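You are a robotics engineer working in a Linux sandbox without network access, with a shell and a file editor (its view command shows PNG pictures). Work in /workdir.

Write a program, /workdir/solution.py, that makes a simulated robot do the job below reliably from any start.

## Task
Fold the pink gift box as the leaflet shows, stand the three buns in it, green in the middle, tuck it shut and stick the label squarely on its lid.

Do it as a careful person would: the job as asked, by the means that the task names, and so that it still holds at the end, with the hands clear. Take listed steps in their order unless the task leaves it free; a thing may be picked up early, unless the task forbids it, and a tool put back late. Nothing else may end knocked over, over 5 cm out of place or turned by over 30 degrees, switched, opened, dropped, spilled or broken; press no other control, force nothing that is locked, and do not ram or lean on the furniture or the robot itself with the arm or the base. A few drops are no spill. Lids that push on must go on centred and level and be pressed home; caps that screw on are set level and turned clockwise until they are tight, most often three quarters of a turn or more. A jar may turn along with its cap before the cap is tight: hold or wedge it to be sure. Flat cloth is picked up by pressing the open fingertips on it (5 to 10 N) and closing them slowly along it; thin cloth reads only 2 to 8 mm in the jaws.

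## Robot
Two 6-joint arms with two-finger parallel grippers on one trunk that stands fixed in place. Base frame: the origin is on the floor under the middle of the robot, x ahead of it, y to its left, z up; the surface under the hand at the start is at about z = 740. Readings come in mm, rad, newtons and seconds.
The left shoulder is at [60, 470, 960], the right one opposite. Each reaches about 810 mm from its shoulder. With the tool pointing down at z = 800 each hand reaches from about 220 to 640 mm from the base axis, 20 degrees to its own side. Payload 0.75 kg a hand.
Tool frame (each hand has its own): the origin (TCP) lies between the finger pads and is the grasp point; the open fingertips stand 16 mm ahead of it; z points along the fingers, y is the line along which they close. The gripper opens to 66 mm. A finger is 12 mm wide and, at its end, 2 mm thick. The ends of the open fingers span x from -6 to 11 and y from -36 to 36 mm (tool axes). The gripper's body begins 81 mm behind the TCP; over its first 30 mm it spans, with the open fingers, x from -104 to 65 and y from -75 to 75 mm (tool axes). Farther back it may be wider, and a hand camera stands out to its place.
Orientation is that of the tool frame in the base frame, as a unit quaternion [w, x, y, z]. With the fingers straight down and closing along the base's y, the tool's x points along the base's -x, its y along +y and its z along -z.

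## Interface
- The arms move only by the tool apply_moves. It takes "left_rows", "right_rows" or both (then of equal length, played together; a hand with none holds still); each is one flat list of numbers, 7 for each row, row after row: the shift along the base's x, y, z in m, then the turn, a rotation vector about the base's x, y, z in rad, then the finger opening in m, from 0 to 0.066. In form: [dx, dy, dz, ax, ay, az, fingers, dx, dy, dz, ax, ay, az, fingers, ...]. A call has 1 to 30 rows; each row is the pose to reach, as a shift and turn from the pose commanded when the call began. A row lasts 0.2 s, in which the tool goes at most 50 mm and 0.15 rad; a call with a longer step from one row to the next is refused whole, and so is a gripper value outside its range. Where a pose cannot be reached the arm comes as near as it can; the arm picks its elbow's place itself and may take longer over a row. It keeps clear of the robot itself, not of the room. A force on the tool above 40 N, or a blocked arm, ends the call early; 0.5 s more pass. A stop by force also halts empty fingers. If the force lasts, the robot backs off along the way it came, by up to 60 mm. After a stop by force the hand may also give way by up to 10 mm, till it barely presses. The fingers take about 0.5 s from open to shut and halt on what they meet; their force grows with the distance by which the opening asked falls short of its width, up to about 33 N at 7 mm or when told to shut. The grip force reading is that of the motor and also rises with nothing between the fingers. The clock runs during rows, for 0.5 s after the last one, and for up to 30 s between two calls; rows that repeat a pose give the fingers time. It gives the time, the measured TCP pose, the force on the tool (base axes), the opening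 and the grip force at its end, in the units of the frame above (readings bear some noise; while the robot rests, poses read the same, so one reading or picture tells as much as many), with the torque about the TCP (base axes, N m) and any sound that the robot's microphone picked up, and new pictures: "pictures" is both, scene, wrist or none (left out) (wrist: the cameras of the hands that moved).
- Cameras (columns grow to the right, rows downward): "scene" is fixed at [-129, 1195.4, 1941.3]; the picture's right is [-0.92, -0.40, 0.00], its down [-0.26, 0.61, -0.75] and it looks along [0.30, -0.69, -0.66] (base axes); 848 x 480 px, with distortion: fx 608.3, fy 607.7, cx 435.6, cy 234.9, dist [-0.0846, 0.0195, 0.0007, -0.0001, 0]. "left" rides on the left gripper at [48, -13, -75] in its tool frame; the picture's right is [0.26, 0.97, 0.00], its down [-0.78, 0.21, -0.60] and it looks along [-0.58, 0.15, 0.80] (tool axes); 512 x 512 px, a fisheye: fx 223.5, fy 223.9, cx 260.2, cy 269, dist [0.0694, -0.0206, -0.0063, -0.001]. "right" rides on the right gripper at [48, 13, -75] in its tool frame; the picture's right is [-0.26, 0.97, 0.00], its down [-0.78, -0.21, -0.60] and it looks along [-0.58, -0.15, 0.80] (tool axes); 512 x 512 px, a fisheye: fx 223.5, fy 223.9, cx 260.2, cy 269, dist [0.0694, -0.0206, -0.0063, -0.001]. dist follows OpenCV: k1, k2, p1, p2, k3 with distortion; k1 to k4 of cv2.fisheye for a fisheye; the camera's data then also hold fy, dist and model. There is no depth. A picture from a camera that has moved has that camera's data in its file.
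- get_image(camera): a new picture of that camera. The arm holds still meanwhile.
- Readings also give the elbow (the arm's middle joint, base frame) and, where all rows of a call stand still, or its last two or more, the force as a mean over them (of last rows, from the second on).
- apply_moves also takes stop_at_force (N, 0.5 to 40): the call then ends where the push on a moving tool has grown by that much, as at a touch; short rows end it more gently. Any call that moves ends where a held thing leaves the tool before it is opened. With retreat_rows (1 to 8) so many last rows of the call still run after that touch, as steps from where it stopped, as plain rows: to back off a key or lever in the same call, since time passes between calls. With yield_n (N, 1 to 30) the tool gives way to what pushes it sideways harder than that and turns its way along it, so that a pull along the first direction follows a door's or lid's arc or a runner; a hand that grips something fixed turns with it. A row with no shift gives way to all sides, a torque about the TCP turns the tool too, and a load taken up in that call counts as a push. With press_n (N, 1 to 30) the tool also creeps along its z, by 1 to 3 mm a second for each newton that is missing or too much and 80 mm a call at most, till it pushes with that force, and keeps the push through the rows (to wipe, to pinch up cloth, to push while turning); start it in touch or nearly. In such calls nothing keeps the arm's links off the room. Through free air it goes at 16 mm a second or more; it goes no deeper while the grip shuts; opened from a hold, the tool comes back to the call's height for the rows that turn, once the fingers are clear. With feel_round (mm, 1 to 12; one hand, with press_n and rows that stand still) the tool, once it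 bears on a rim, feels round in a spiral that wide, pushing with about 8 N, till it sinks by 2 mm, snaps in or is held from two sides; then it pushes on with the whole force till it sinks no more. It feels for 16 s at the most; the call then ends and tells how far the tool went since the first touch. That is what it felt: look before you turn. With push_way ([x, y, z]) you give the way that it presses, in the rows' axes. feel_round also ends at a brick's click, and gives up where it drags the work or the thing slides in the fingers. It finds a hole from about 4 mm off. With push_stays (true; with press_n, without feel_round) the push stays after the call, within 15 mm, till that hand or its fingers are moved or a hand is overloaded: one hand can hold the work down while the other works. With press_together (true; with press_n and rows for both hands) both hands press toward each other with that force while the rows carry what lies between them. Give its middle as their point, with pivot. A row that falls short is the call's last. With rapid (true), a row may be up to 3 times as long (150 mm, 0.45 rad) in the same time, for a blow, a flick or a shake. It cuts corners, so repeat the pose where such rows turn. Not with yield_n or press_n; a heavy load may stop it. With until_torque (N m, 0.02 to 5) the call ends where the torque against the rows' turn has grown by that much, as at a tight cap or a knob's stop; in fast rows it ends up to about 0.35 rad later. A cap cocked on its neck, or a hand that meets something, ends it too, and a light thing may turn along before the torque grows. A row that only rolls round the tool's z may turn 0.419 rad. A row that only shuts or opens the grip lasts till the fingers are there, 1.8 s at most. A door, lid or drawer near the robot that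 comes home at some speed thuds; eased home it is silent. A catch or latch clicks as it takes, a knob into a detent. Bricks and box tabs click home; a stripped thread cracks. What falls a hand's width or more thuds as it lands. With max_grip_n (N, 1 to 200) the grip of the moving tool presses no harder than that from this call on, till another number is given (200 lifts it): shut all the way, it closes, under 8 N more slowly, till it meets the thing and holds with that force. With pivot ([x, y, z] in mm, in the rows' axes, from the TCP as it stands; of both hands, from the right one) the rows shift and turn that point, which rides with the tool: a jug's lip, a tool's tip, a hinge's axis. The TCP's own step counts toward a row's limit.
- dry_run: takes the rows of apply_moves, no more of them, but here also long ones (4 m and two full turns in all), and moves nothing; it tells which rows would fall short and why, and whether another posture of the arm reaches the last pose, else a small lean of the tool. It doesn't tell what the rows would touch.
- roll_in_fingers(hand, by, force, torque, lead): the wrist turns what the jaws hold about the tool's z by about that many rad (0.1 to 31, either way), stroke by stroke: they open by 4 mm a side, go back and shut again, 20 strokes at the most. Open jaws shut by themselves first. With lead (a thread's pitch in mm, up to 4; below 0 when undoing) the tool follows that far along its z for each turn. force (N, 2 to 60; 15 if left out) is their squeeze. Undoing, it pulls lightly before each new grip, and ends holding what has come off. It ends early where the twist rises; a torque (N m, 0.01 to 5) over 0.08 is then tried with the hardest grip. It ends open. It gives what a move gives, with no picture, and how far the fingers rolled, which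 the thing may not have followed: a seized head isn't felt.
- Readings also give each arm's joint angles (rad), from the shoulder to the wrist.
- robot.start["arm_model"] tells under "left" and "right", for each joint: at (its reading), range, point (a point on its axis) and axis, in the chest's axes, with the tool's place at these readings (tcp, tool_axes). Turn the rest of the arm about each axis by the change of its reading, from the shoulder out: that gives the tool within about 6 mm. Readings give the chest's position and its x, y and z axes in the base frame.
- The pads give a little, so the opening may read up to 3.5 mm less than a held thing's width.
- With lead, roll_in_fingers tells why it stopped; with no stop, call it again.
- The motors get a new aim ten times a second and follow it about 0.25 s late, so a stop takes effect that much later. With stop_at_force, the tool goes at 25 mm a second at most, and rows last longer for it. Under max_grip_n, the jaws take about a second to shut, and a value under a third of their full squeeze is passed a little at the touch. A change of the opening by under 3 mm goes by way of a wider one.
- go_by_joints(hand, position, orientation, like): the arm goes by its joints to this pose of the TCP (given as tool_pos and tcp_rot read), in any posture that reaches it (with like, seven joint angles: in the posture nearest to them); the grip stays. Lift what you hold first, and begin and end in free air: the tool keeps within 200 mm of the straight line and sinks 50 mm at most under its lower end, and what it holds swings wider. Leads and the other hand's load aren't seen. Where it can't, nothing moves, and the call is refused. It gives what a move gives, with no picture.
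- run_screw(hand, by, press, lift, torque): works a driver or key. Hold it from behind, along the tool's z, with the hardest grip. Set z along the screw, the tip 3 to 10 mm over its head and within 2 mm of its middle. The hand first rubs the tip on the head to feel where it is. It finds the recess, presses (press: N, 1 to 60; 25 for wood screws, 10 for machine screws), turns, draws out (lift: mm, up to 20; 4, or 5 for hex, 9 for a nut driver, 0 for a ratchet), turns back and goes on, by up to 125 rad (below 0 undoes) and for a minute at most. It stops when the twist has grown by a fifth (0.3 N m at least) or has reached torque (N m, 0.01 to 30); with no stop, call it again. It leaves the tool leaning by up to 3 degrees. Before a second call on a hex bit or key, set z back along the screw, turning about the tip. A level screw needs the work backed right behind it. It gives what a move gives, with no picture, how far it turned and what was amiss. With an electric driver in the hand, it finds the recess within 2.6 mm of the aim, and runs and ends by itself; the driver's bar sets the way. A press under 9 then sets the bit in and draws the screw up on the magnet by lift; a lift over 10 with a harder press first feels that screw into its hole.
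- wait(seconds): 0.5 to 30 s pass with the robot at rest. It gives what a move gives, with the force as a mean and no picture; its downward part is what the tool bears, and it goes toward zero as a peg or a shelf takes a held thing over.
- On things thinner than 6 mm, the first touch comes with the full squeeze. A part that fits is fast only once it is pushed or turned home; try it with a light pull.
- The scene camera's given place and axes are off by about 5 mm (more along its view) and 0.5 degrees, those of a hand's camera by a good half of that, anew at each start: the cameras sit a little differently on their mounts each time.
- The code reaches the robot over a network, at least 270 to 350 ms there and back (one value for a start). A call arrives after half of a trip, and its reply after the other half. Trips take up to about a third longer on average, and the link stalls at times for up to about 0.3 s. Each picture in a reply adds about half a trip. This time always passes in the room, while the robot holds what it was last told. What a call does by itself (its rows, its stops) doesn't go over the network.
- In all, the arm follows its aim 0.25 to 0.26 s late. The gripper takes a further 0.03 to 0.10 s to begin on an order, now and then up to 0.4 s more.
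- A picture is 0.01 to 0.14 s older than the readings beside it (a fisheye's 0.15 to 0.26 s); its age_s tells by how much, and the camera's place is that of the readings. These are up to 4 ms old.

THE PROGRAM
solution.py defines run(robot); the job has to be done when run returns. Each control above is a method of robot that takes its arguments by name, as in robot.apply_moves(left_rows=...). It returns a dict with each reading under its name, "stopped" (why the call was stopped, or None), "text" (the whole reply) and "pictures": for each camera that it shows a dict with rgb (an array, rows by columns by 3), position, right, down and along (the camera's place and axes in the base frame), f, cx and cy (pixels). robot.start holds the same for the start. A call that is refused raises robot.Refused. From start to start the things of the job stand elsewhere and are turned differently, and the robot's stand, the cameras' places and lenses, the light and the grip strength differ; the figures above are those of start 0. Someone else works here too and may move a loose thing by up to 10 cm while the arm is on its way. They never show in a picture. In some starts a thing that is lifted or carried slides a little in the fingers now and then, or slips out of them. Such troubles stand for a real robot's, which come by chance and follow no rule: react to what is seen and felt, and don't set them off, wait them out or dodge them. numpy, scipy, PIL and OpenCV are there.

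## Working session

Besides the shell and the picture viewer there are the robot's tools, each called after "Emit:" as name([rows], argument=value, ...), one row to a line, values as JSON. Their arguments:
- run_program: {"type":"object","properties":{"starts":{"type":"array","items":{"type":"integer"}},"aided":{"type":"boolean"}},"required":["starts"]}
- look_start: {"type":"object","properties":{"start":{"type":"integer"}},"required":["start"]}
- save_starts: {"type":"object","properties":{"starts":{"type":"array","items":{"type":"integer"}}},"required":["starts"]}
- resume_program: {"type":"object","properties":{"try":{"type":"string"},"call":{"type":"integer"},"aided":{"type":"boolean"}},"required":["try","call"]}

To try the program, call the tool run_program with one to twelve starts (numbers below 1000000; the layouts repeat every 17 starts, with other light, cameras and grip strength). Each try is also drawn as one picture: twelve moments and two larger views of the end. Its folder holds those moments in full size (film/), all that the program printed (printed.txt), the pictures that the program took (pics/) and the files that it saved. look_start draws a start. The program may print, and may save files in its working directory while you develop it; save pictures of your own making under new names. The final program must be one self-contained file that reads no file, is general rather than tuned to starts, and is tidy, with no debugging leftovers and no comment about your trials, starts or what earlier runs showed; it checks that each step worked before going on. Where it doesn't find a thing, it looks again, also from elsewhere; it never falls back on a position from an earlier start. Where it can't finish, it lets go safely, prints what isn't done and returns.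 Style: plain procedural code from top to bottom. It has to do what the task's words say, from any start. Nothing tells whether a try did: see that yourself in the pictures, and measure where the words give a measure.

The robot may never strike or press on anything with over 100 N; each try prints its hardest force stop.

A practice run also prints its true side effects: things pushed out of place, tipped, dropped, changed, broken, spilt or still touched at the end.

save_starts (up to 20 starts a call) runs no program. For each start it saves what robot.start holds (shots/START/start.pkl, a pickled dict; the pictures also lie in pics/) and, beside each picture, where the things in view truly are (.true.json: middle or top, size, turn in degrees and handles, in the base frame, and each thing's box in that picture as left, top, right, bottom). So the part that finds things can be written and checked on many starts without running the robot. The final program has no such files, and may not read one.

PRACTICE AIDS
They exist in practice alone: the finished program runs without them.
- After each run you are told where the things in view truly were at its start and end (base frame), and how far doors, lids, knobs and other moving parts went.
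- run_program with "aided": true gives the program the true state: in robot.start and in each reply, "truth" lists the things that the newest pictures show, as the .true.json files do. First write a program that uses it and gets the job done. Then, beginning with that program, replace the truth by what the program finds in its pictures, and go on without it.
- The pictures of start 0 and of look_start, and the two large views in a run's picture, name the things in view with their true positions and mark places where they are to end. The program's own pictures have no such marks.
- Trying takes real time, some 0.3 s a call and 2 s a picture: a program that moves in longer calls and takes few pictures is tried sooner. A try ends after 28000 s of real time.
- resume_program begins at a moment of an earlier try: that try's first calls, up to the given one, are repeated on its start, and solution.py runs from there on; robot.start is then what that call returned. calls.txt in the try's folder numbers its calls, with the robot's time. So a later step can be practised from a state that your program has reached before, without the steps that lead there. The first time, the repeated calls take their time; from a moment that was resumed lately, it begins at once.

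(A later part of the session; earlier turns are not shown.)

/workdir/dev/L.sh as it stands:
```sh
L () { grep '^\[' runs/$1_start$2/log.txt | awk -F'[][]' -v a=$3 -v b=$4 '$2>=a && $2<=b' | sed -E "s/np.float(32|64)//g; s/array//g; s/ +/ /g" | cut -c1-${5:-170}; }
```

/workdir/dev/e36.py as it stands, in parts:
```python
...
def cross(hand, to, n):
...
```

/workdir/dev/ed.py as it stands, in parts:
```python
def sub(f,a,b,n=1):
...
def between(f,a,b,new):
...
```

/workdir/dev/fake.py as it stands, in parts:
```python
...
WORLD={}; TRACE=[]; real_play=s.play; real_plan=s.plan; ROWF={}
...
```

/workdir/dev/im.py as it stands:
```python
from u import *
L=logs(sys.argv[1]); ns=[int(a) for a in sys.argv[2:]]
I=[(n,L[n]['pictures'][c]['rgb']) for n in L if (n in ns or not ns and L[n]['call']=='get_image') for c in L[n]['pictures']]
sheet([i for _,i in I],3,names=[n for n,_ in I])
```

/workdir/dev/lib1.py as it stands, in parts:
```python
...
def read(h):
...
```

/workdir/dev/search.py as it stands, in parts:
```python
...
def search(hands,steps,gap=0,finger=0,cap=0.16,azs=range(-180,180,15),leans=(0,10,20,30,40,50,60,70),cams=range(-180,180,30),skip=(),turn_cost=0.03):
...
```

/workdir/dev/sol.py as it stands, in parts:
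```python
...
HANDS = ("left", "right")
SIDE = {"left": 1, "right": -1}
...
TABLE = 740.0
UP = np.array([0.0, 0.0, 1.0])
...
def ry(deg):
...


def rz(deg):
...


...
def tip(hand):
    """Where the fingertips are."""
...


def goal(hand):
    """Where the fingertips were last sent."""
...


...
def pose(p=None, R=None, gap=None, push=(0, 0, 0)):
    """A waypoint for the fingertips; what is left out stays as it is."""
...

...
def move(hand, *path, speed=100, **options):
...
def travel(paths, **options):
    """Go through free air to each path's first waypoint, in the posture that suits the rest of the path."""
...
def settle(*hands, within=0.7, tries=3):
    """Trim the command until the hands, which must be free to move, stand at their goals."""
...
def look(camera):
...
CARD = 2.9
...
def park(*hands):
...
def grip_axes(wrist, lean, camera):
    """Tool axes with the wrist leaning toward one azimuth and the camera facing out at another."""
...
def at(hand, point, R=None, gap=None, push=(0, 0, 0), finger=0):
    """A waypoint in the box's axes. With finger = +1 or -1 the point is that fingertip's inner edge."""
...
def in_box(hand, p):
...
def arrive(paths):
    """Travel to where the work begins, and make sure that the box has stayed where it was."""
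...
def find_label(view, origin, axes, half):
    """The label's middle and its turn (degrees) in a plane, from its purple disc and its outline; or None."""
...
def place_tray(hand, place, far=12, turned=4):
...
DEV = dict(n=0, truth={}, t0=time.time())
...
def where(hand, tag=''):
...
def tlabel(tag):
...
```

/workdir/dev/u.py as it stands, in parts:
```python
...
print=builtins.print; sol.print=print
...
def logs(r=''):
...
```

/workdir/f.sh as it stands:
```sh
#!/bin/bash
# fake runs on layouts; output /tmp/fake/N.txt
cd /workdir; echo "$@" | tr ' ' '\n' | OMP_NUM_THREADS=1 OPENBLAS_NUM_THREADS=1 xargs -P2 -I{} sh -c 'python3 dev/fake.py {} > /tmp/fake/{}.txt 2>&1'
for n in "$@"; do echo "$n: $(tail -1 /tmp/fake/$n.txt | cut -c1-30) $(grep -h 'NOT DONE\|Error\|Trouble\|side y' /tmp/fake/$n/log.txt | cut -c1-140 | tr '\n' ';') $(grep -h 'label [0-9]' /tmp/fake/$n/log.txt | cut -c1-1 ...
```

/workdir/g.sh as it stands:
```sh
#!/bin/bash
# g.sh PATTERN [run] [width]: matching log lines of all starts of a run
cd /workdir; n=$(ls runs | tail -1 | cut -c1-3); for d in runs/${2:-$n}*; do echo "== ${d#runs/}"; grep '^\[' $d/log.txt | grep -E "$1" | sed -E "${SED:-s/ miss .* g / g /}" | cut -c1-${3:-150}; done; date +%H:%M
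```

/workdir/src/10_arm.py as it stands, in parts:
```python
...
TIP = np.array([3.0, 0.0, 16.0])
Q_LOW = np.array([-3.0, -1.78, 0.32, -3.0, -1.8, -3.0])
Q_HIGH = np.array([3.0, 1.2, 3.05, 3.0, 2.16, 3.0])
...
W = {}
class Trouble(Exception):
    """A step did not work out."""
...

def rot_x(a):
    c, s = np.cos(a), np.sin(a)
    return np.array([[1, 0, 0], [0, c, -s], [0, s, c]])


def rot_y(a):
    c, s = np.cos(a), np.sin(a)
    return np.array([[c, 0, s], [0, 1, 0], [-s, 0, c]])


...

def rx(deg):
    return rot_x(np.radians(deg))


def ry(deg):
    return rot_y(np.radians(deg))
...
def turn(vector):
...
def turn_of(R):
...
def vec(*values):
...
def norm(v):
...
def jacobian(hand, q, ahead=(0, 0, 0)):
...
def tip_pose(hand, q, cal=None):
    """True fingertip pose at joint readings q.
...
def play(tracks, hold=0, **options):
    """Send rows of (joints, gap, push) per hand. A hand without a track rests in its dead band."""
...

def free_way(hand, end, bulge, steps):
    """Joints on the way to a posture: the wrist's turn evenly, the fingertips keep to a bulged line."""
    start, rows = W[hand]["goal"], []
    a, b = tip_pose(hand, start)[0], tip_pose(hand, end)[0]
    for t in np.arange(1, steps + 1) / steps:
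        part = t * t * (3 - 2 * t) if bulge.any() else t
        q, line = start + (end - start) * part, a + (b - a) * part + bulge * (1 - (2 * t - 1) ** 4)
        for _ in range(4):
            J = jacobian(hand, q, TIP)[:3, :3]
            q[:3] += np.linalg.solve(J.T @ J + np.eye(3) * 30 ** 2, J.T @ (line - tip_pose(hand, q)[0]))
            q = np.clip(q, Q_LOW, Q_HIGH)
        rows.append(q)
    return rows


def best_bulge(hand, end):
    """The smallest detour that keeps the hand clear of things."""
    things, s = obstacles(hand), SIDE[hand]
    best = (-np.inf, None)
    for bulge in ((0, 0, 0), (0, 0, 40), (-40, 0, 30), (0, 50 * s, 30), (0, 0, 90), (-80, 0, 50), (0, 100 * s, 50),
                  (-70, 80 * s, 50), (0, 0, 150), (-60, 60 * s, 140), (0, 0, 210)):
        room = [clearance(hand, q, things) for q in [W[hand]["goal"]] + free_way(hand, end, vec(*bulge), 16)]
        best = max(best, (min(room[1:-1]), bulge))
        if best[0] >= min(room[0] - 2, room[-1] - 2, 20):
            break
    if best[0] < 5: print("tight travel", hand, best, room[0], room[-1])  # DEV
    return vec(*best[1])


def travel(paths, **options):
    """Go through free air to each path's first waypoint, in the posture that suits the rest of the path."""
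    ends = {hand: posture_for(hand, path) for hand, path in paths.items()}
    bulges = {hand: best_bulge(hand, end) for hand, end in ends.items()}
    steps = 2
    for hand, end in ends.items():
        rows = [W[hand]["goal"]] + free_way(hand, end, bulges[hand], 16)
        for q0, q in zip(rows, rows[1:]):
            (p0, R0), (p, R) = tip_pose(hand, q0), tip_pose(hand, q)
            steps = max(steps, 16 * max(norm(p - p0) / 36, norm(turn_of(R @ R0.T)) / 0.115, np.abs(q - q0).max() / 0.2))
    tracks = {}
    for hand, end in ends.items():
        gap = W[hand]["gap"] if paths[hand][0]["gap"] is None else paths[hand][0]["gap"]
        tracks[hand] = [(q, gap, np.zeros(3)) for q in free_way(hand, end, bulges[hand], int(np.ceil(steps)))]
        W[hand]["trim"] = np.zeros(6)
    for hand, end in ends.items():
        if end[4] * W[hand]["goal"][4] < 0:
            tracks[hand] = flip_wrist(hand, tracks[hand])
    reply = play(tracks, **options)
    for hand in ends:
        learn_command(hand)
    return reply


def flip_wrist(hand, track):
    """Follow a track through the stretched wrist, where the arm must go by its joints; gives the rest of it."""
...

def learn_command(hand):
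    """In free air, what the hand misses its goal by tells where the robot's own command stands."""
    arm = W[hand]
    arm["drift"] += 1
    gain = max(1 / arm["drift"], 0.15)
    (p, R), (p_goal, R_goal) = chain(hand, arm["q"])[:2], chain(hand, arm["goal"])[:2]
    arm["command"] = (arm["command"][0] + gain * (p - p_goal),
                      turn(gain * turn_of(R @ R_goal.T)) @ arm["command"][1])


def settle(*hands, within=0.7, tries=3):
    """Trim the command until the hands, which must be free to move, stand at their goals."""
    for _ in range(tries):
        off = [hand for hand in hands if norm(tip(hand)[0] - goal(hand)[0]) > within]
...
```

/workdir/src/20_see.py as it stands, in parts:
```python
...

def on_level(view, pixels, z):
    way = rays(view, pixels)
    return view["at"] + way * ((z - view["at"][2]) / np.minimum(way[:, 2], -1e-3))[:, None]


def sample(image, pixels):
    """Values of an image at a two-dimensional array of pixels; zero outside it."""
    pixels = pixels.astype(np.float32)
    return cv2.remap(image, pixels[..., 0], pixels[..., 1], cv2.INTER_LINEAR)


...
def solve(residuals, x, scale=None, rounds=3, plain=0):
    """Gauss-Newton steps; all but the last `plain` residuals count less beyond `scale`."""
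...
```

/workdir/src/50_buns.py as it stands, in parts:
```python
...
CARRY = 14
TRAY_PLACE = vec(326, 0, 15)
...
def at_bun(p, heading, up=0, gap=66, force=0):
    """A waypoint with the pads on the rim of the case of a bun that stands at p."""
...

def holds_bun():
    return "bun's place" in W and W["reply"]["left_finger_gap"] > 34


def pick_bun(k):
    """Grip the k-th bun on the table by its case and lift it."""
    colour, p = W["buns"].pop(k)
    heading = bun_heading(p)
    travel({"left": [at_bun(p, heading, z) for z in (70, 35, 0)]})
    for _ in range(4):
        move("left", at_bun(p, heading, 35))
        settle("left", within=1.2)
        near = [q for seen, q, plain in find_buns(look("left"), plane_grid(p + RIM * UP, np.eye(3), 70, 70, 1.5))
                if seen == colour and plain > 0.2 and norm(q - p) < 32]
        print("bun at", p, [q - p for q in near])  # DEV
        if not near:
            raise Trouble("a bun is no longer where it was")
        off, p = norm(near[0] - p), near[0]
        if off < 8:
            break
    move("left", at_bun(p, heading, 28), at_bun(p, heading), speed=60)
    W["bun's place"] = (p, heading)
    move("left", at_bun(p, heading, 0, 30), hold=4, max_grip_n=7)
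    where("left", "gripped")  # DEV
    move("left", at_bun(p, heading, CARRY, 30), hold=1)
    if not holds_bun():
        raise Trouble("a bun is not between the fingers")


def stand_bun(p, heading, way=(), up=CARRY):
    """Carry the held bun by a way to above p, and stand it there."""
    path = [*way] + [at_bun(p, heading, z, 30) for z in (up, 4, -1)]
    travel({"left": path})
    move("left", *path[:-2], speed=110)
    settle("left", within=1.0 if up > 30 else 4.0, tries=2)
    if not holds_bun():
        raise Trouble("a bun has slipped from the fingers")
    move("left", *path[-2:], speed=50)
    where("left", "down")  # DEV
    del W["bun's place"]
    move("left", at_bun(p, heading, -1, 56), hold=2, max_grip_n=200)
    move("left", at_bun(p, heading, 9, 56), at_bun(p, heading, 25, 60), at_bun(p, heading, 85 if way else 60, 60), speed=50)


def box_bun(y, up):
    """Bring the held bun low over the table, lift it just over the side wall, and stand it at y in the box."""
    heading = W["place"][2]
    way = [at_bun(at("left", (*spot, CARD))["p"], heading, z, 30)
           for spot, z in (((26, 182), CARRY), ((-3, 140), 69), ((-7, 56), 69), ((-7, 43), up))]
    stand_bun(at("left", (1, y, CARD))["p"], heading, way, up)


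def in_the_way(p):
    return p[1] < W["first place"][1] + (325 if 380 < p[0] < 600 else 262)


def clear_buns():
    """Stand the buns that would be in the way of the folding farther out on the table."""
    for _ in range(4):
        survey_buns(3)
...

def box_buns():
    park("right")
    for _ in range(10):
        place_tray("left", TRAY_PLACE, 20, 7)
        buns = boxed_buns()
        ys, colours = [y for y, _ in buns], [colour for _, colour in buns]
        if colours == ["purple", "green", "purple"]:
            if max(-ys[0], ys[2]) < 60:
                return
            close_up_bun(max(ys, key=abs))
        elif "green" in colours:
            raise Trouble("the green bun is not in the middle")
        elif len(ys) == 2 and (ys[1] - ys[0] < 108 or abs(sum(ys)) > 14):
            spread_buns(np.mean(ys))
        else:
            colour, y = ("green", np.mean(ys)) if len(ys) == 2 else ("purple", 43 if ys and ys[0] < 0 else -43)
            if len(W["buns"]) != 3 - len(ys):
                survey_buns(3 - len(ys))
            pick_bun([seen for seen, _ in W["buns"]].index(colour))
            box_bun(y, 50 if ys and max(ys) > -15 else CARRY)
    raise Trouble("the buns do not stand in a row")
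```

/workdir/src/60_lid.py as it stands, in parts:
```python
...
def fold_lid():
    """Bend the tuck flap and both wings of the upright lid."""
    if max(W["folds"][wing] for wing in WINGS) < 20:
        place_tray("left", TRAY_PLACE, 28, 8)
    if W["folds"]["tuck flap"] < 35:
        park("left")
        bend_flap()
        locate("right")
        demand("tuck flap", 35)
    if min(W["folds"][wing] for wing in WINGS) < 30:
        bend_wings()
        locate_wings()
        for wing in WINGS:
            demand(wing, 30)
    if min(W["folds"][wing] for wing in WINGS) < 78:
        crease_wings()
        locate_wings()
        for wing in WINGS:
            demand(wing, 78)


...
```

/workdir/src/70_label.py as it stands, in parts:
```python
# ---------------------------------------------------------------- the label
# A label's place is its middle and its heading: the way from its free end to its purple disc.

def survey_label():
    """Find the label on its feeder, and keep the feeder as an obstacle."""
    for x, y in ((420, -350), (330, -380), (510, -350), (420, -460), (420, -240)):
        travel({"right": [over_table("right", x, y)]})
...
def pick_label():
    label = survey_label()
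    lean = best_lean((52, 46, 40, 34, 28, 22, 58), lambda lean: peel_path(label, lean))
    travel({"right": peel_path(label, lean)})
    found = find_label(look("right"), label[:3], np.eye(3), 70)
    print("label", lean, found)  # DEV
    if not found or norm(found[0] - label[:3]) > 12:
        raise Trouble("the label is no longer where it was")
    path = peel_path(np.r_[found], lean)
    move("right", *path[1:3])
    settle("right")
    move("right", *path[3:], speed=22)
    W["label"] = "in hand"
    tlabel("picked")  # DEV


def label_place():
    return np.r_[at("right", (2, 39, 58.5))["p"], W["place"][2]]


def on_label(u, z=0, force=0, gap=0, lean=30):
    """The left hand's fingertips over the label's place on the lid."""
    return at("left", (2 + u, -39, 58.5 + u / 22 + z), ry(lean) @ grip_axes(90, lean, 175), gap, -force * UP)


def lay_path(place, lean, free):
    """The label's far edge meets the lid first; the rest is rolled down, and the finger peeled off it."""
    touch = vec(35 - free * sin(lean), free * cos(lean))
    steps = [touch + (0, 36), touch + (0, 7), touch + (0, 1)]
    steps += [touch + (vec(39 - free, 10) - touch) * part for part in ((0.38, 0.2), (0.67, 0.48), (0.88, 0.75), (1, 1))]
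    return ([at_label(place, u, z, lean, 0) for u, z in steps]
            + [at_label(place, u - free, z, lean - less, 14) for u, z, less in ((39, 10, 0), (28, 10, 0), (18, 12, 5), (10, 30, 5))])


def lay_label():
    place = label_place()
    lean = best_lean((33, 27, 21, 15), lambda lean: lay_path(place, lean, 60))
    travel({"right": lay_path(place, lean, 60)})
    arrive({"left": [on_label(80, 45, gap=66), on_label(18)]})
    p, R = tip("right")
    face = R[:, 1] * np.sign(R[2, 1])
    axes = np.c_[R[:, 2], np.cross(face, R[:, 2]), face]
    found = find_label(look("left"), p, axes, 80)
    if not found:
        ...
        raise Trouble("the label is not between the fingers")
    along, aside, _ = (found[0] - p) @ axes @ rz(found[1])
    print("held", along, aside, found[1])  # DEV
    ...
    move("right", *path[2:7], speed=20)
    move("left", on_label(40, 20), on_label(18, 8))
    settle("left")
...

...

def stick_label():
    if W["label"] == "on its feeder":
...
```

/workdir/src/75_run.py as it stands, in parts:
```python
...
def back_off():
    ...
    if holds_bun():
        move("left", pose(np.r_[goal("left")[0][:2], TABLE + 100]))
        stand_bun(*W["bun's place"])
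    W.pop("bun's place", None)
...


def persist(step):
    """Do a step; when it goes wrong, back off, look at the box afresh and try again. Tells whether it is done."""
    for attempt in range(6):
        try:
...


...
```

```bash
cd /workdir && . dev/L.sh; L 066 18 100 200 170 | sed -E 's/ F [^g]* g / g /' | head -48; SED='s/ miss .* g / g /' ./g.sh 'deep r|pinched r .*ROW|pinched r .*RWT|\] lifted r|held l' 066 110 | grep -v "start5\|start18" | cut -d' ' -f2- | tr '\n' ';' | sed 's/066_/\n/g' | cut -c1-420
```

```text
[101] over l miss 4.0 -1.0 5.4 g 7.4 | 366 38 741 h1 t0 BW=143 LBE=-16 LFE=-14 LLW=-10 L=-4
[109] see l 1 q0.89 [370 44 0] err [-1.1 1.2 -0.3] s0.7 BW=82/83~1 LBE=3/1~4
[111] see l 2 q0.86 [370 44 0] err [-1.1 1.2 -0.4] s0.5 BW=82/83~1 LBE=1/1~2
[111] MARK back call 111 t 296.6 real 245
[116] see r 1 q0.86 [370 43 0] err [-1.7 -0.3 -0.2] s0.7 
[121] pried r miss -2.4 -3.2 -0.3 g 55.4 | 374 41 741 h0 t0 BW=83 LBE=1 RBE=-4 RIW=45 RWT=1
[123] see r 1 q0.81 [370 46 0] err [ 0. 1.4 -0.4] s2.1 RIW=17/18~4
[125] see r 2 q0.87 [369 45 0] err [-1.1 1.2 -0. ] s0.6 RIW=18/nan~3
[127] ear r miss 1.6 0.4 0.5 g 0.0 | 374 42 741 h0 t0 BW=70 RBE=133
[130] see r 1 q0.80 [370 46 0] err [-0.2 0.3 -0.2] s1.0 BW=70/70~1 RBE=78/78~2
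[132] see r 2 q0.84 [370 46 0] err [-0.9 0.7 -0. ] s0.5 BW=69/70~1 RBE=78/78~2
[136] ear r miss -5.4 -4.1 0.3 g 0.0 | 374 42 741 h0 t0 FW=80 RBE=78 RFE=143 RIW=18
[139] see r 1 q0.81 [370 46 0] err [-0.3 0.8 -0.1] s1.0 FW=79/80~1 RFE=84/85~4
[143] see r 2 q0.85 [370 46 0] err [-0.8 0.8 0. ] s0.5 FW=79/80~1 RFE=85/85~2
[143] MARK right_ears call 143 t 391.1 real 326
[146] lifted r miss -0.4 -1.0 2.6 g 30.0 | 374 42 741 h0 t0 RBE=92 RFE=94 RIW=70 ROW=91 RWT=16
[148] see r 1 q0.75 [369 46 0] err [-0.9 0.9 -0.2] s0.9 ROW=48/49~1 RIW=27/38~3
[156] deep l miss -1.0 -1.2 -1.1 g 2.0 | 374 42 742 h0 t0 FW=88 LLW=-1 L=-0 RFE=85 RIW=38
[157] held l miss 0.2 -1.1 -1.8 g 2.0 | 375 42 742 h0 t0 BW=89
[159] see r 1 q0.79 [369 46 1] err [-2.2 1. 0.5] s0.8 BW=88/89~1 RIW=27/38~2
[159] MARK right_lifted call 159 t 443.4 real 365
[162] deep r miss -3.5 -1.7 -2.0 g 23.8 | 374 43 742 h0 t0 RBE=90 RFE=90 RIW=134 RWT=25
[165] pinched r miss -1.9 0.9 2.1 g 8.2 | 374 41 741 h1 t0 LBE=-0 RIW=120 RWT=59
[168] stroked r miss -6.5 1.7 -9.0 g 9.0 | 374 41 741 h1 t0 RIW=119 RWT=61
[171] stroked r miss -5.7 1.3 -8.7 g 9.0 | 374 41 741 h1 t0 FW=87 RIW=118 RWT=62
[173] see r 1 q0.71 [368 44 1] err [-1. -0.7 0.3] s1.2 RBE=78/85~3 ROW=52/52~1 RIW=28/73~4
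[175] see r 2 q0.73 [369 44 1] err [-0.6 0.3 0.3] s0.7 ROW=52/nan~1 RIW=26/73~4
[175] Trouble: the right hand cannot work at [ 354. -108. 825.]
[185] see l 1 q0.64 [369 80 6] err [-0.1 -0.6 -0.7] s1.1 
[187] see l 2 q0.64 [370 79 6] err [ 0.2 -1. -0.7] s0.9 
[189] see a 1 q0.53 [370 79 6] err [ 0.5 -0.9 -0.4] s1.4 RIW=27/73~2
[192] see r 1 q0.79 [369 80 7] err [-1.8 -1.6 -0.1] s1.0 RIW=27/73~3
[192] MARK right_ears call 192 t 534.5 real 441
[199] see a 1 q0.59 [368 78 6] err [-2.2 -1.7 -0.5] s1.8 RIW=27/73~2
[200] deep l miss -0.1 -1.3 0.7 g 2.0 | 375 76 743 h7 t1 BW=82 FW=88 LIW=3 LOW=3 LWT=3 RFE=85 RIW=73

start10;lifted r g 30.5 | 369 54 741 h2 t0 RBE=96 RFE=100 RIW=49 ROW=92 RWT=33;held l g 1.9 | 370 53 742 h2 t0 BW=88;deep r g 24.6 | 370 53 741 h2 t0 FW=87 RBE=89 RFE=89 RIW=63 ROW=89 RWT=98;pinched r g 8.4 | 368 50 742 h3 t0 RIW=97 RWT=83;
start11;lifted r g 30.7 | 375 90 741 h1 t0 RBE=98 RFE=104 RIW=42 ROW=93 RWT=35;held l g 2.2 | 376 90 742 h0 t0 BW=88;deep r g 24.2 | 377 90 741 h1 t0 FW=86 RBE=89 RFE=90 RIW=62 ROW=89 RWT=98;pinched r g 8.6 | 377 91 741 h1 t0 RIW=100 ROW=90 RWT=80;
start14;lifted r g 30.6 | 366 48 741 h1 t0 RBE=96 RFE=100 RIW=50 ROW=92 RWT=32;held l g 2.2 | 368 46 742 h1 t0 BW=88 LBE=-0;deep r g 24.2 | 369 46 741 h1 t0 FW=86 RBE=89 RFE=89 RIW=65 ROW=89 RWT=96;pinched r g 8.6 | 368 45 742 h2 t0 RIW=97 RWT=84;
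start17;lifted r g 30.4 | 367 47 741 h0 t0 RBE=98 RFE=105 RIW=48 ROW=93 RWT=32;held l g 2.3 | 367 46 742 h1 t0 BW=88 LBE=-0;deep r g 25.2 | 367 46 741 h1 t0 FW=87 RBE=89 RFE=89 RIW=62 ROW=89 RWT=98;pinched r g 9.0 | 368 46 741 h0 t0 RIW=99 RWT=81;lifted r g 30.0 | 374 42 741 h0 t0 RBE=92 RFE=94 RIW=70 ROW=91 RWT=16;held l g 2.0 | 375 42 742 h0 t0 BW=89;deep r g 23.8 | 374 43 742 h0 t0 RBE=90 RFE=90 RIW=134 RWT=25;pin
start26;lifted r g 30.4 | 372 39 741 h-1 t0 RBE=97 RFE=102 RIW=49 ROW=92 RWT=34;held l g 2.2 | 375 37 741 h0 t0 BW=90;deep r g 24.6 | 375 38 741 h-1 t0 FW=87 RBE=89 RFE=89 RIW=62 ROW=89 RWT=98;pinched r g 8.5 | 375 37 742 h0 t0 LBE=-0 RIW=99 RWT=82;
start29;lifted r g 29.9 | 367 51 741 h1 t0 RBE=95 RFE=96 RIW=47 ROW=91 RWT=34;held l g 2.2 | 369 50 741 h1 t0 BW=89;deep r g 24.7 | 369 50 741 h1 t0 FW=86 RBE=89 RFE=89 RIW=62 ROW=89 RWT=98;pinched r g 8.6 | 367 46 742 h1 t0 LBE=-2 RIW=100 RWT=81;08:45;
```

```bash
cd /workdir/dev && cat > st1.py <<'E'
from u import *
import re,glob
for d in sorted(glob.glob('/workdir/runs/06[36]*')):
    txt=open(d+'/log.txt').read(); L=logs(d)
    def ang(n,k):
        for m in range(n,n-3,-1):
            for t in L[m].get('truth',[]):
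                if t['name'].endswith(k): return round(t['now'])
    out=d[18:].ljust(8)
    for h in HANDS[::-1]:
        m=re.search(r'\[(\d+)\] lifted %s miss (\S+ \S+ \S+)'%h[0],txt)
        if not m: continue
        n=int(m.group(1)); p=[int(a) for a in re.findall(r'\[(\d+)\] pried %s'%h[0],txt) if int(a)<n][-1]
        dd=[(int(a),b) for a,b,g in re.findall(r'\[(\d+)\] deep %s miss (\S+ \S+ \S+) .* g (\S+)'%h[0],txt) if int(a)>n and float(g)>15]
        out+=' | pry %s BW%s FW%s lift %s/%s (%s)'%(ang(p,h+' inner wall'),ang(n,'back wall'),ang(n,'front wall'),ang(n,h+' wall top'),ang(n,h+' inner wall'),m.group(2))
        if dd: out+=' roll %s/%s'%(ang(dd[0][0],h+' wall top'),ang(dd[0][0],h+' inner wall'))
    print(out)
E
python3 st1.py; python3 im.py 066_start18 148 159 173
```

```text
start10  | pry 45 BW70 FW80 lift 32/49 (0.5 -0.8 2.8) roll 98/63 | pry 46 BW88 FW88 lift 40/45 (-0.0 -1.6 3.0) roll 98/62
start11 
start13  | pry 45 BW71 FW80 lift 32/50 (0.6 -1.8 2.8) roll 97/63 | pry 45 BW88 FW86 lift 38/46 (-0.6 -0.5 2.4) roll 97/63
start14  | pry 45 BW70 FW79 lift 32/47 (0.7 -0.8 3.5) roll 86/77 | pry 44 BW88 FW85 lift 38/45 (0.5 0.8 2.6) roll 83/81
start15  | pry 45 BW70 FW79 lift 32/48 (-0.5 -2.1 3.1) roll 98/63 | pry 46 BW89 FW86 lift 44/44 (1.4 -0.2 2.0) roll 97/64
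start16  | pry 40 BW71 FW79 lift 33/42 (1.4 -0.8 5.2) roll 98/62 | pry 45 BW89 FW87 lift 28/56 (0.6 0.4 3.9) roll 96/64
start2   | pry 45 BW70 FW79 lift 32/50 (0.8 -0.5 2.7) roll 98/62 | pry 44 BW88 FW85 lift 42/43 (1.8 -0.3 3.2) roll 97/63
start3   | pry 46 BW70 FW80 lift 29/53 (0.8 -2.7 3.4) roll 98/62 | pry 45 BW89 FW86 lift 37/47 (1.1 -0.4 3.2) roll 98/63
start4   | pry 46 BW70 FW80 lift 36/46 (2.0 -2.4 3.4) roll 98/62 | pry 44 BW88 FW86 lift 40/44 (1.1 -0.3 2.4) roll 97/64
start5   | pry 45 BW70 FW80 lift 30/50 (0.8 -2.0 3.9) roll 98/62 | pry 46 BW89 FW87 lift 39/46 (0.7 -1.3 2.6) roll 91/72
start7   | pry 44 BW71 FW80 lift 36/45 (-0.9 -0.4 2.7) roll 90/73 | pry 46 BW89 FW87 lift 39/46 (-0.6 0.3 3.1) roll 97/63
start8   | pry 45 BW71 FW79 lift 34/47 (-0.7 -2.1 2.8) roll 98/63 | pry 44 BW88 FW86 lift 40/45 (1.9 -0.5 3.2) roll 98/63
start10  | pry 45 BW70 FW80 lift 33/49 (-0.1 -1.1 2.1) roll 98/63 | pry 46 BW88 FW87 lift 38/46 (0.9 -0.9 3.6) roll 98/63
start11  | pry 40 BW69 FW79 lift 35/42 (0.4 -2.1 4.6) roll 98/62 | pry 44 BW88 FW85 lift 41/45 (1.1 0.4 2.2) roll 84/71
start14  | pry 45 BW71 FW80 lift 32/50 (0.5 -1.0 2.7) roll 96/65 | pry 44 BW88 FW86 lift 37/46 (2.0 -1.6 3.0) roll 97/64
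start17  | pry 46 BW70 FW80 lift 32/48 (0.6 -1.8 3.8) roll 98/62 | pry 45 BW88 FW86 lift 36/46 (1.2 0.2 4.3) roll 98/63
start18  | pry 45 BW70 FW80 lift 16/70 (-0.4 -1.0 2.6) roll 25/134
start26  | pry 46 BW72 FW79 lift 34/49 (-0.3 -0.8 2.3) roll 98/62 | pry 45 BW90 FW86 lift 36/49 (1.6 -0.8 1.9) roll 98/63
start29  | pry 44 BW71 FW80 lift 34/47 (0.7 -1.8 3.8) roll 98/62 | pry 45 BW89 FW86 lift 31/50 (-0.0 -1.4 4.2) roll 98/62
start5  
```

View /workdir/pics/a.png

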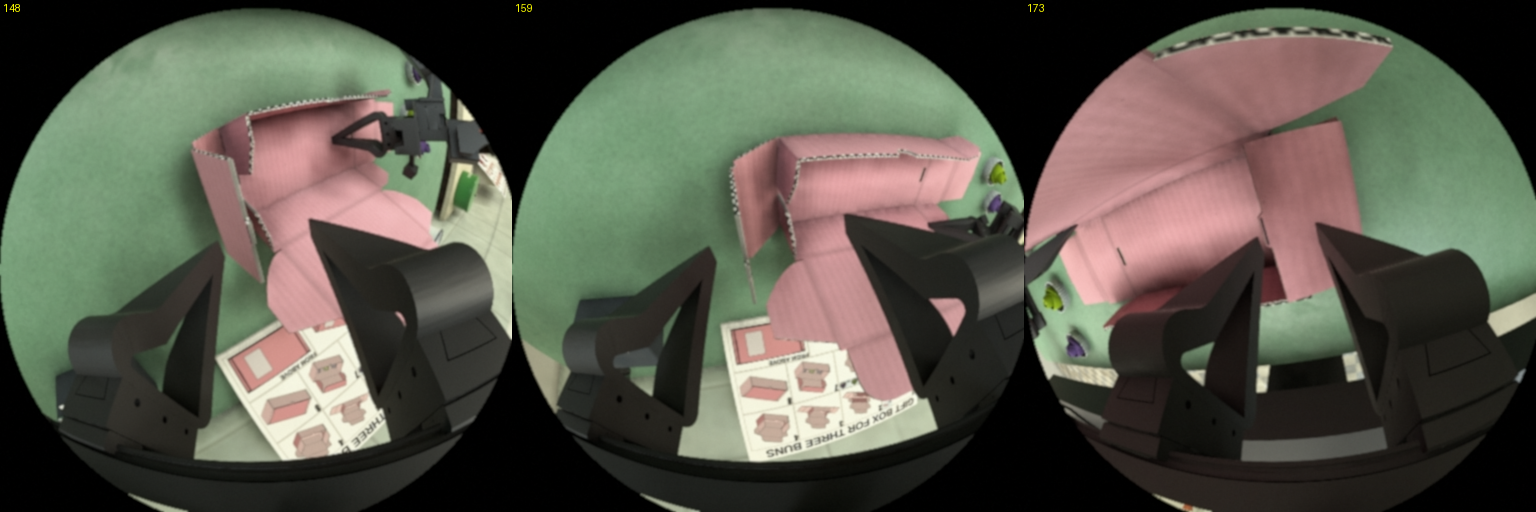

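```bash
cd /workdir && cp -r src src_ctx8 && cat dev/ed.py && python3 - <<'E'
import sys; sys.path.insert(0,'dev')
from ed import *
# --- wrist crossing by rows
between('10_arm.py','def free_way(','def best_bulge(','''def free_way(hand, end, bulge, steps):
    """Joints on the way to a posture: the wrist turns evenly, the fingertips keep to a bulged line."""
    start, rows = W[hand]["goal"], []
    a, b = tip_pose(hand, start)[0], tip_pose(hand, end)[0]
    knots = [start, end]
    if start[4] * end[4] < 0:
        # The arm follows through the stretched wrist only while the joints on both sides of it stand still.
        stretched = start + (end - start) * start[4] / (start[4] - end[4])
        knots[1:1] = [stretched + np.eye(6)[4] * np.clip(q[4], -0.2, 0.2) for q in knots]
    times = np.r_[0, np.cumsum(norm(np.diff(knots, axis=0) * (0, 0, 0, 1, 2, 1)) + 1e-6)]
    for t in np.arange(1, steps + 1) / steps:
        part = t * t * (3 - 2 * t) if bulge.any() else t
        q = vec(*[np.interp(part * times[-1], times, joint) for joint in np.transpose(knots)])
        line = a + (b - a) * part + bulge * (1 - (2 * t - 1) ** 4)
        for _ in range(4):
            J = jacobian(hand, q, TIP)[:3, :3]
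            q[:3] += np.linalg.solve(J.T @ J + np.eye(3) * 30 ** 2, J.T @ (line - tip_pose(hand, q)[0]))
            q = np.clip(q, Q_LOW, Q_HIGH)
        rows.append(q)
    return rows


''')
between('10_arm.py','''    for hand, end in ends.items():
        if end[4] * W[hand]["goal"][4] < 0:''','def learn_command(','''    reply = play(tracks, **options)
    for hand in ends:
        learn_command(hand)
    return reply


''')
sub('10_arm.py','''                      turn(gain * turn_of(R @ R_goal.T)) @ arm["command"][1])
''','''                      turn(gain * turn_of(R @ R_goal.T)) @ arm["command"][1])
    if abs(arm["q"][3] - arm["goal"][3]) > 0.15: print("wrist off", hand, arm["q"].round(2).tolist(), arm["goal"].round(2).tolist())  # DEV
    if abs(arm["q"][3] - arm["goal"][3]) > 1.5:
        arm["goal"] = arm["q"]
        raise Trouble("the %s wrist has taken another posture" % hand)
''')
sub('10_arm.py','''def rx(deg):
    return rot_x(np.radians(deg))


''','')
between('10_arm.py','def rot_x(a):','def rot_y(a):','')
between('20_see.py','def on_level(','def sample(','')
E
grep -n "rot_x\|on_level\|rx(" src/*.py | head; cat dev/fake.py | cut -c1-200
```

```text
def sub(f,a,b,n=1):
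    s=open('/workdir/src/'+f).read(); assert s.count(a)>=1,(f,a); open('/workdir/src/'+f,'w').write(s.replace(a,b) if n==0 else s.replace(a,b,n))
def between(f,a,b,new):
    s=open('/workdir/src/'+f).read(); i=s.index(a); j=s.index(b,i) if b else len(s); open('/workdir/src/'+f,'w').write(s[:i]+new+s[j:])
"""Kinematic stand-in for checking rows, reach and clearances offline."""
import sys, importlib.util, pickle, numpy as np, os, geom
spec=importlib.util.spec_from_file_location('s','/workdir/solution.py'); s=importlib.util.module_from_spec(spec); spec.loader.exec_module(s)
PP={k:geom.panel_points(v[3]) for k,v in s.PANELS.items()}
class Fake:
    class Refused(Exception): pass
    def __init__(f,start=9):
        f.start=pickle.load(open(f'/workdir/shots/{start}/start.pkl','rb')); f.r=dict(f.start); f.t=0; f.rows=[]
    def get_image(f,camera): return f.r
    def wait(f,seconds): f.t+=seconds; return f.r
    def go_by_joints(f,hand,position,orientation,like):
        s.W[hand]['goal']=np.delete(like,2); return f.apply_moves(**{hand+'_rows':[0]*6+[s.W[hand]['gap']/1000]})
    def apply_moves(f,**k):
        r=dict(f.r)
        for h in s.HANDS:
            if h+'_rows' not in k: continue
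            A=np.array(k[h+'_rows']).reshape(-1,7); B=np.r_[np.zeros((1,7)),A]
            for a,b in zip(B[:-1],B[1:]):
                assert s.norm(b[:3]-a[:3])<=0.05 and s.norm(s.turn_of(s.turn(b[3:6])@s.turn(a[3:6]).T))<=0.15,(h,a,b)
            q=s.W[h]['goal']; p,R=s.chain(h,q)[:2]; x,y,z,w=s.Rotation.from_matrix(R).as_quat()
            r[h+'_tool_pos']=p; r[h+'_tcp_rot']=[w,x,y,z]; r[h+'_joint angles']=np.insert(q,2,0); r[h+'_finger_gap']=max(A[-1,6]*1000,2)
        f.t+=len(A)*0.2+0.85; r['time_s']=f.t; f.r=r; return r
WORLD={}; TRACE=[]; real_play=s.play; real_plan=s.plan; ROWF={}
def plan(paths,speed,begins=None):
    if begins: return real_plan(paths,speed,begins)
    T=real_plan(paths,speed); ROWF.clear()
    for h,path in paths.items():
        k0=0; f0=s.DEV.get('lastf',{}).get(h,{})
        for k,pt in enumerate(path):
            k1=len(real_plan({g:p[:k+1] for g,p in paths.items()},speed)[h]); f=pt.get('folds',{})
            for i in range(k0,k1): ROWF[id(T[h][i][0])]={a:v+(f0.get(a,v)-v)*(1-(i+1-k0)/(k1-k0)) for a,v in f.items()}
            k0=k1; f0=f
        s.DEV.setdefault('lastf',{})[h]=f0; s.DEV.setdefault('pinch',{})[h]=set(f0) in ({'back wall'},{'front wall'})
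        if s.DEV['pinch'][h] and path[-1]['gap']==0: s.DEV['after']=f0
    return T
s.plan=plan
def play(tracks,hold=0,**o):
    W=s.W; worst={}
    def note(k,v,lim,row):
        if v<lim and v<worst.get(k,(1e9,))[0]: worst[k]=(v,row)
    n=max(len(t) for t in tracks.values())
    for i in range(n):
        pts={}
        if 'place' in W and 'folds' in W:
            o_,B=s.box_frame(W['place']); folds=dict(W['folds'])
            for h in tracks:
                if tracks[h]: folds.update(ROWF.get(id(tracks[h][min(i,len(tracks[h])-1)][0]),{}))
            for k in PP:
                t,R=s.panel_frame(k,folds); P=o_+(t+PP[k]@R.T)@B.T
                if P[:,2].max()>745 and not any(m in k for m in s.DEV.get('moving',())): pts[k]=P
            for k in PP:
                if sys._getframe(1).f_code.co_name=='travel': break
                t,R=s.panel_frame(k,folds); P=o_+(t+PP[k]@R.T)@B.T
                for _,b in WORLD['buns']:
                    if b[2]<741: note('card bun',np.maximum(s.norm((P-b)[:,:2])-27,P[:,2]-b[2]-39).min(),5,k)
        st={h:(tracks[h][min(i,len(tracks[h])-1)][:2] if tracks.get(h) else (W[h]['goal'],W[h]['gap'])) for h in s.HANDS}
        po={h:(*s.tip_pose(h,st[h][0]),st[h][1]) for h in s.HANDS}; cl={h:geom.cloud(*po[h]) for h in s.HANDS}
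        TRACE.append((s.DEV['n']+1,po,pts,W.get('place')))
        for k,c in cl['left'].items():
            d,k2=geom.clear(*po['right'],c); note('hands',d,20,'%d %s/%s'%(i,k,k2))
        for h in tracks:
            q=st[h][0]; note(h[0]+' q4',abs(q[4])*100,-1 if sys._getframe(1).f_code.co_name=='travel' else 22,i); note(h[0]+' q2',q[2]*100,55,i); note(h[0]+' lim',100*min((q-s.Q_LOW).min(),(s.Q_HIGH-q
            for k,c in cl[h].items():
                note(h[0]+' table',c[:,2].min()-740,-1.5 if k[0]=='f' else 8,'%d %s'%(i,k))
                note(h[0]+' plate',np.maximum(c[:,0]-185,c[:,2]-838).min(),12,'%d %s'%(i,k))
                u=(c-WORLD['label'][:3])@s.rz(WORLD['label'][3])
                note(h[0]+' feeder',np.maximum(np.maximum(abs(u[:,0]-47.5)-60,abs(u[:,1])-59),u[:,2]).min(),8,'%d %s'%(i,k))
                for _,b in WORLD['buns']:
                    note(h[0]+' bun',np.maximum(s.norm((c-b)[:,:2])-np.interp(c[:,2]-b[2],(20,30,39),(27,20,8)),c[:,2]-b[2]-39).min(),5 if b[2]<741 else -1,'%d %s'%(i,k))
                note(h[0]+' leaflet',np.maximum((630+(c[:,2]-740)*0.45-c[:,0])*.9,np.abs(c[:,1]-60)-215).min(),10,'%d %s'%(i,k))
        for h in s.HANDS:
            for k,P in pts.items():
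                if h not in tracks and not any(ROWF.values()): continue
                d,k2=geom.clear(*po[h],P)
                if k2[0]=='f' and 0<=st[h][1]<25 and s.DEV.get('pinch',{}).get(h): continue
                note(h[0]+' '+s.short(k),d-1.45,-2.6 if k2[0]=='f' and any(k.endswith(m) for m in s.DEV.get('lastf',{}).get(h,{})) else 3,'%d %s'%(i,k2))
    if worst:
        fr=sys._getframe(1); names=[]
        while fr and fr.f_code.co_name!='run': 
            if fr.f_code.co_name not in ('move','move_both'): names.append('%s:%d'%(fr.f_code.co_name,fr.f_lineno-fr.f_code.co_firstlineno))
            fr=fr.f_back
        print(' ',s.DEV['n']+1,'<'.join(names[:2]),n,'rows:','; '.join('%s %.0f (%s)'%(k,*v) for k,v in worst.items()))
    W.get('folds',{}).update(s.DEV.pop('after',{}))
    return real_play(tracks,hold,**o)
s.play=play
if __name__=='__main__':
    D='/tmp/fake/'+(sys.argv[1] if len(sys.argv)>1 else ''); os.makedirs(D,exist_ok=True); os.chdir(D); os.system('rm -f log.*')
    s.camera_over_blank=lambda *a:None; s.fit_arms=lambda a,p:(p,[]); sb=s.search_blank; s.search_blank=lambda v: sb(v) if v['camera']=='scene' else None
    f=Fake(int(sys.argv[1]) if len(sys.argv)>1 else 9)
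    def restore(robot,path):
        d,s.DEV['n']=pickle.load(open(path,'rb')); s.W.update(d); s.W['robot']=robot; f.r=dict(d['reply'],pictures=f.start['pictures'])
    s.restore=restore; s.DEV['fake']=True
    import json; T=json.load(open('/workdir/shots/%d/pics/000_scene.true.json'%(int(sys.argv[1]) if len(sys.argv)>1 else 9))); T=T['things'] if isinstance(T,dict) else T
    WORLD['buns']=[(t['name'].split()[0],s.vec(*t['centre'][:2],740)) for t in T if 'bun' in t['name']]
    WORLD['label']=[s.vec(*t['centre'][:2],815.4,(t['yaw']+180)%180-90) for t in T if 'label' in t['name']][0]
    def locate(hand,moves=0):
        L=s.lookouts(hand)
        if len(L)<max(moves,1): print('  lookouts',hand,len(L),sys._getframe(1).f_code.co_name)
        for spot in L[:moves+int(os.environ.get('MORE',0))]: s.travel({hand:[spot]})
        s.W['doubts']=set()
    s.locate=locate; s.arrive=s.travel; s.look=lambda h:None; s.holds_bun=lambda:'held' in WORLD
    s.find_buns=lambda v,g:[(c,p,1) for c,p in WORLD['buns']+WORLD.get('held',[]) if s.norm(g-p-s.RIM*s.UP).min()<2]
    pb,sb_,pt,sp=s.pick_bun,s.stand_bun,s.press_tab,s.spread_buns
    def pick_bun(k):
        p=s.W['buns'][k][1]; WORLD['held']=[b for b in WORLD['buns'] if s.norm(b[1]-p)<5]; WORLD['buns']=[b for b in WORLD['buns'] if s.norm(b[1]-p)>=5]; pb(k)
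    def stand_bun(p,*a): sb_(p,*a); WORLD['buns'].append((WORLD.pop('held')[0][0],p))
    def press_tab(h): pt(h); s.W['clicked']=True
    def spread_buns(y):
        WORLD['buns']=[(c,p if p[2]<741 else s.at('left',(1,57*np.sign(s.in_box('left',p)[1]),s.CARD))['p']) for c,p in WORLD['buns']]; sp(y)
    s.pick_bun,s.stand_bun,s.press_tab,s.spread_buns=pick_bun,stand_bun,press_tab,spread_buns
    fe,cw=s.fold_ear,s.crease_wall
    def fold_ear(h,w): fe(h,w); s.W['folds'][w+' wall']-=9*(h=='right')
    def crease_wall(*a):
        cw(*a); s.DEV.pop('after',0); s.W['folds'].update({a[1]:89 if 'front' in a[1] else 86,'left front ear':-15})
    s.fold_ear,s.crease_wall=fold_ear,crease_wall
    s.find_label=lambda v,o,a,half:(o+25*a[:,0],0) if half==80 else (WORLD['label'][:3],WORLD['label'][3])
    s.run(f); print('fake ok',s.DEV['n'],'calls',int(f.t),'s',s.W.get('place'))
    pickle.dump((TRACE,{k:v for k,v in s.W.items() if k not in ('robot','reply')}),open('/tmp/fake/trace.pkl','wb'))
```

```bash
cd /workdir && python3 - <<'E'
import sys; sys.path.insert(0,'dev')
from ed import *
f='50_buns.py'
between(f,'def holds_bun():','def pick_bun(','''def holds_bun():
    return "bun's place" in W and W["reply"]["left_finger_gap"] > 33


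def holds_rim():
    return W["reply"]["left_finger_gap"] > 49


def demand_bun(p, heading):
    """Go on only while the pads are on the rim of the case; a bun that has slid is to be stood down at p."""
    W["bun's place"] = (p, heading)
    if not holds_rim():
        raise Trouble("a bun has slipped in the fingers")


''')
between(f,'''    move("left", at_bun(p, heading, 28), at_bun(p, heading), speed=60)''','def in_the_way(','''    move("left", at_bun(p, heading, 28), at_bun(p, heading), speed=60)
    settle("left", within=3.5, tries=1)
    W["bun's place"] = (p, heading)
    move("left", at_bun(p, heading, 0, 30), hold=4, max_grip_n=7)
    where("left", "gripped")  # DEV
    move("left", at_bun(p, heading, CARRY, 30), hold=1)
    demand_bun(p, heading)


def stand_bun(p, heading, up=CARRY, rise=60):
    """Bring the held bun above p and stand it there; one that has slid in the fingers hangs lower."""
    travel({"left": [at_bun(p, heading, z, 30) for z in (up, -1, rise)]})
    settle("left", within=1.0 if up > 30 else 4.0, tries=2)
    if not holds_bun():
        raise Trouble("a bun has slipped from the fingers")
    low = -1 if holds_rim() else 8
    move("left", at_bun(p, heading, low + 5, 30), at_bun(p, heading, low, 30), speed=50)
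    where("left", "down")  # DEV
    del W["bun's place"]
    gap = min(W["reply"]["left_finger_gap"] + 3.5, 56)
    move("left", at_bun(p, heading, low, gap), hold=2, max_grip_n=200)
    move("left", *[at_bun(p, heading, *step) for step in ((low + 10, gap), (low + 26, 60), (rise, 60))], speed=50)


def box_bun(y, up):
    """Bring the held bun low over the table, lift it just over the side wall, and stand it at y in the box."""
    heading = W["place"][2]
    beside, outside, inside, low, end = (at("left", (*spot, CARD))["p"]
                                         for spot in ((26, 182), (-3, 140), (-7, 56), (-7, 43), (1, y)))
    path = [at_bun(p, heading, z, 30) for p, z in ((beside, CARRY), (outside, 73), (inside, 73), (low, up), (end, up), (end, 0))]
    travel({"left": path})
    demand_bun(beside - CARD * UP, heading)
    move("left", path[1], speed=110)
    demand_bun(beside - CARD * UP, heading)
    move("left", *path[2:5], speed=110)
    stand_bun(end, heading, up, 85)


''')
sub(f,'box_bun(y, 50 if','box_bun(y, 54 if')
sub(f,'''        place_tray("left", TRAY_PLACE, 20, 7)
        buns''','''        centre_tray(20, 7)
        buns''')
sub(f,'''def box_buns():
    park("right")
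''','''def centre_tray(far, turned):
    place_tray("left" if W["place"][1] > -70 else "right", TRAY_PLACE, far, turned)
    park("right")


def box_buns():
''')
sub('60_lid.py','place_tray("left", TRAY_PLACE, 28, 8)','centre_tray(28, 8)')
sub('75_run.py','''        move("left", pose(np.r_[goal("left")[0][:2], TABLE + 100]))
''','')
sub('75_run.py','range(6)','range(8)')
f='70_label.py'
sub(f,'''    W["label"] = "in hand"
    tlabel("picked")  # DEV
''','''    tlabel("picked")  # DEV
    left_behind = find_label(look("right"), found[0], np.eye(3), 70)
    if left_behind and norm(left_behind[0] - found[0]) < 12:
        raise Trouble("the label has not come off its feeder")
    W["label"] = "in hand"
''')
between(f,'def on_label(','def lay_path(','''def on_label(hand, u, z=0, force=0, gap=0):
    """Fingertips over the label's place on the lid; the left hand leans out of the right one's way."""
    lean = 30 * (hand == "left")
    point = (2 + u, -LABEL_Y * SIDE[hand], 58.5 + u / 22 + z)
    return at(hand, point, ry(lean) @ grip_axes(90, lean, 175), gap, -force * UP)


''')
sub(f,'''    return np.r_[at("right", (2, 39, 58.5))["p"], W["place"][2]]''','''    return np.r_[on_label("right", 0)["p"], W["place"][2]]''')
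sub(f,'''the way from its free end to its purple disc.
''','''the way from its free end to its purple disc.

LABEL_Y = 39

''')
between(f,'''    arrive({"left": [on_label(80''','''    along, aside''','''    arrive({"left": [on_label("left", 80, 45, gap=66), on_label("left", 18)]})
    p, R = tip("right")
    face = R[:, 1] * np.sign(R[2, 1])
    axes = np.c_[R[:, 2], np.cross(face, R[:, 2]), face]
    found = find_label(look("left"), p, axes, 80)
    if not found:
        move("left", on_label("left", 60, 75))
        found = find_label(look("left"), p, axes, 80)
    if not found:
        raise Trouble("the label is not seen between the fingers")
''')
between(f,'''    move("left", on_label(40, 20)''','def stick_label(','''    move("left", on_label("left", 40, 20), on_label("left", 18, 8))
    settle("left")
    move("left", on_label("left", 18), on_label("left", 18, 0, 5), speed=30)
    move("right", *path[7:], speed=20)
    tlabel("laid")  # DEV
    move("right", pose(path[-1]["p"] + vec(0, -60, 50)))
    move("left", on_label("left", 18), on_label("left", 18, 20))


def press_label():
    path = [on_label("right", u, z, force, 26) for u in np.linspace(29, -31, 7)
            for z, force in ((7, 0), (1, 0), (0, 6), (0, 6), (1, 0), (7, 0))]
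    park("left")
    arrive({"right": [on_label("right", 29, 20, 0, 26)] + path[:3]})
    settle("right", within=1.5)
    move("right", *path, on_label("right", -31, 60, 0, 66), speed=60)
    where("right", "pressed")  # DEV


def check_label():
    """See that the label lies squarely on its place."""
    place = label_place()
    for up in (60, 100):
        travel({"right": [on_label("right", 0, up, 0, 66)]})
        found = find_label(look("right"), place[:3], rz(place[3]), 100)
        print("label seen", found and (in_box("left", found[0]), found[1]))  # DEV
        if found:
            off = norm(found[0] - place[:3])
            if off > 8 or abs(found[1]) > 6:
                print("The label lies %.0f mm and %.0f degrees off its place." % (off, abs(found[1])))
            return
    raise Trouble("the label is not seen on the lid")


''')
sub(f,'''    move("right", *path[1:3])
    settle("right")''','''    move("right", *path[1:3])
    settle("right", within=1.4)''')
s=open('dev/fake.py').read()
s=s.replace("s.holds_bun=lambda:'held' in WORLD","s.holds_bun=s.holds_rim=lambda:'held' in WORLD")
s=s.replace("if half==80 else (WORLD","if half==80 else None if sys._getframe(1).f_code.co_name=='pick_label' and s.W['right']['gap']==0 else (WORLD")
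open('dev/fake.py','w').write(s)
E
SED='s/np.float64//g; s/array//g; s/([0-9]\.[0-9])[0-9]+/\1/g' ./g.sh '\] held [0-9]|\] laid|label seen|\] end' 066 110 | tr '\n' ' ' | sed 's/==/\n==/g'; ./b.sh all.py; ./f.sh 14 5; grep -v "^ *$" /tmp/fake/14.txt | grep "travel" | cut -c1-170 | head -40
```

```text
== 066_start10 [442] held 24.7 1.4 0.2 [453] laid [(([  1.6, -40.5,  59. ]), (0.2), 3, [797.0, 801.0])] 
== 066_start11 [429] held 24.2 0.1 0.5 [436] laid [(([  1.7, -40.2,  59. ]), (-1.1), 3, [798.0, 801.0])] 
== 066_start14 
== 066_start17 [422] held 24.4 1.5 -0.2 [433] laid [(([  5.7, -41. ,  59. ]), (-0.4), 3, [797.0, 801.0])] 
== 066_start18 
== 066_start26 
== 066_start29 [435] held 24.6 2.4 -1.1 [445] laid [(([  0.1, -41.6,  59. ]), (-0.0), 3, [797.0, 801.0])] [457] label seen (([  0.1, -42.2,  58.5]), 0.3) [457] end [(([  0.1, -41.6,  59. ]), (-0.0), 3, [797.0, 801.0])] 
== 066_start5 08:47 14: fake ok 274 calls 854 s [326.  [9] side y [372.  45.   0.]; [249] label 52 
5: fake ok 283 calls 864 s [326.  [9] side y [372.  45.   0.]; [258] label 52 
  60 travel:15<grip_back_wall:1 41 rows: l LLW -11 (17 f-)
  81 travel:15<fold_ear:13 26 rows: r RLW 2 (9 rail)
  96 travel:15<grip_back_wall:1 35 rows: hands 10 (4 rail/cam)
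  129 travel:15<fold_ear:13 26 rows: l LLW -4 (5 rail)
  171 travel:15<stand_bun:2 2 rows: l TF -2 (0 cam)
  186 travel:15<stand_bun:2 2 rows: l TF -2 (0 cam)
```

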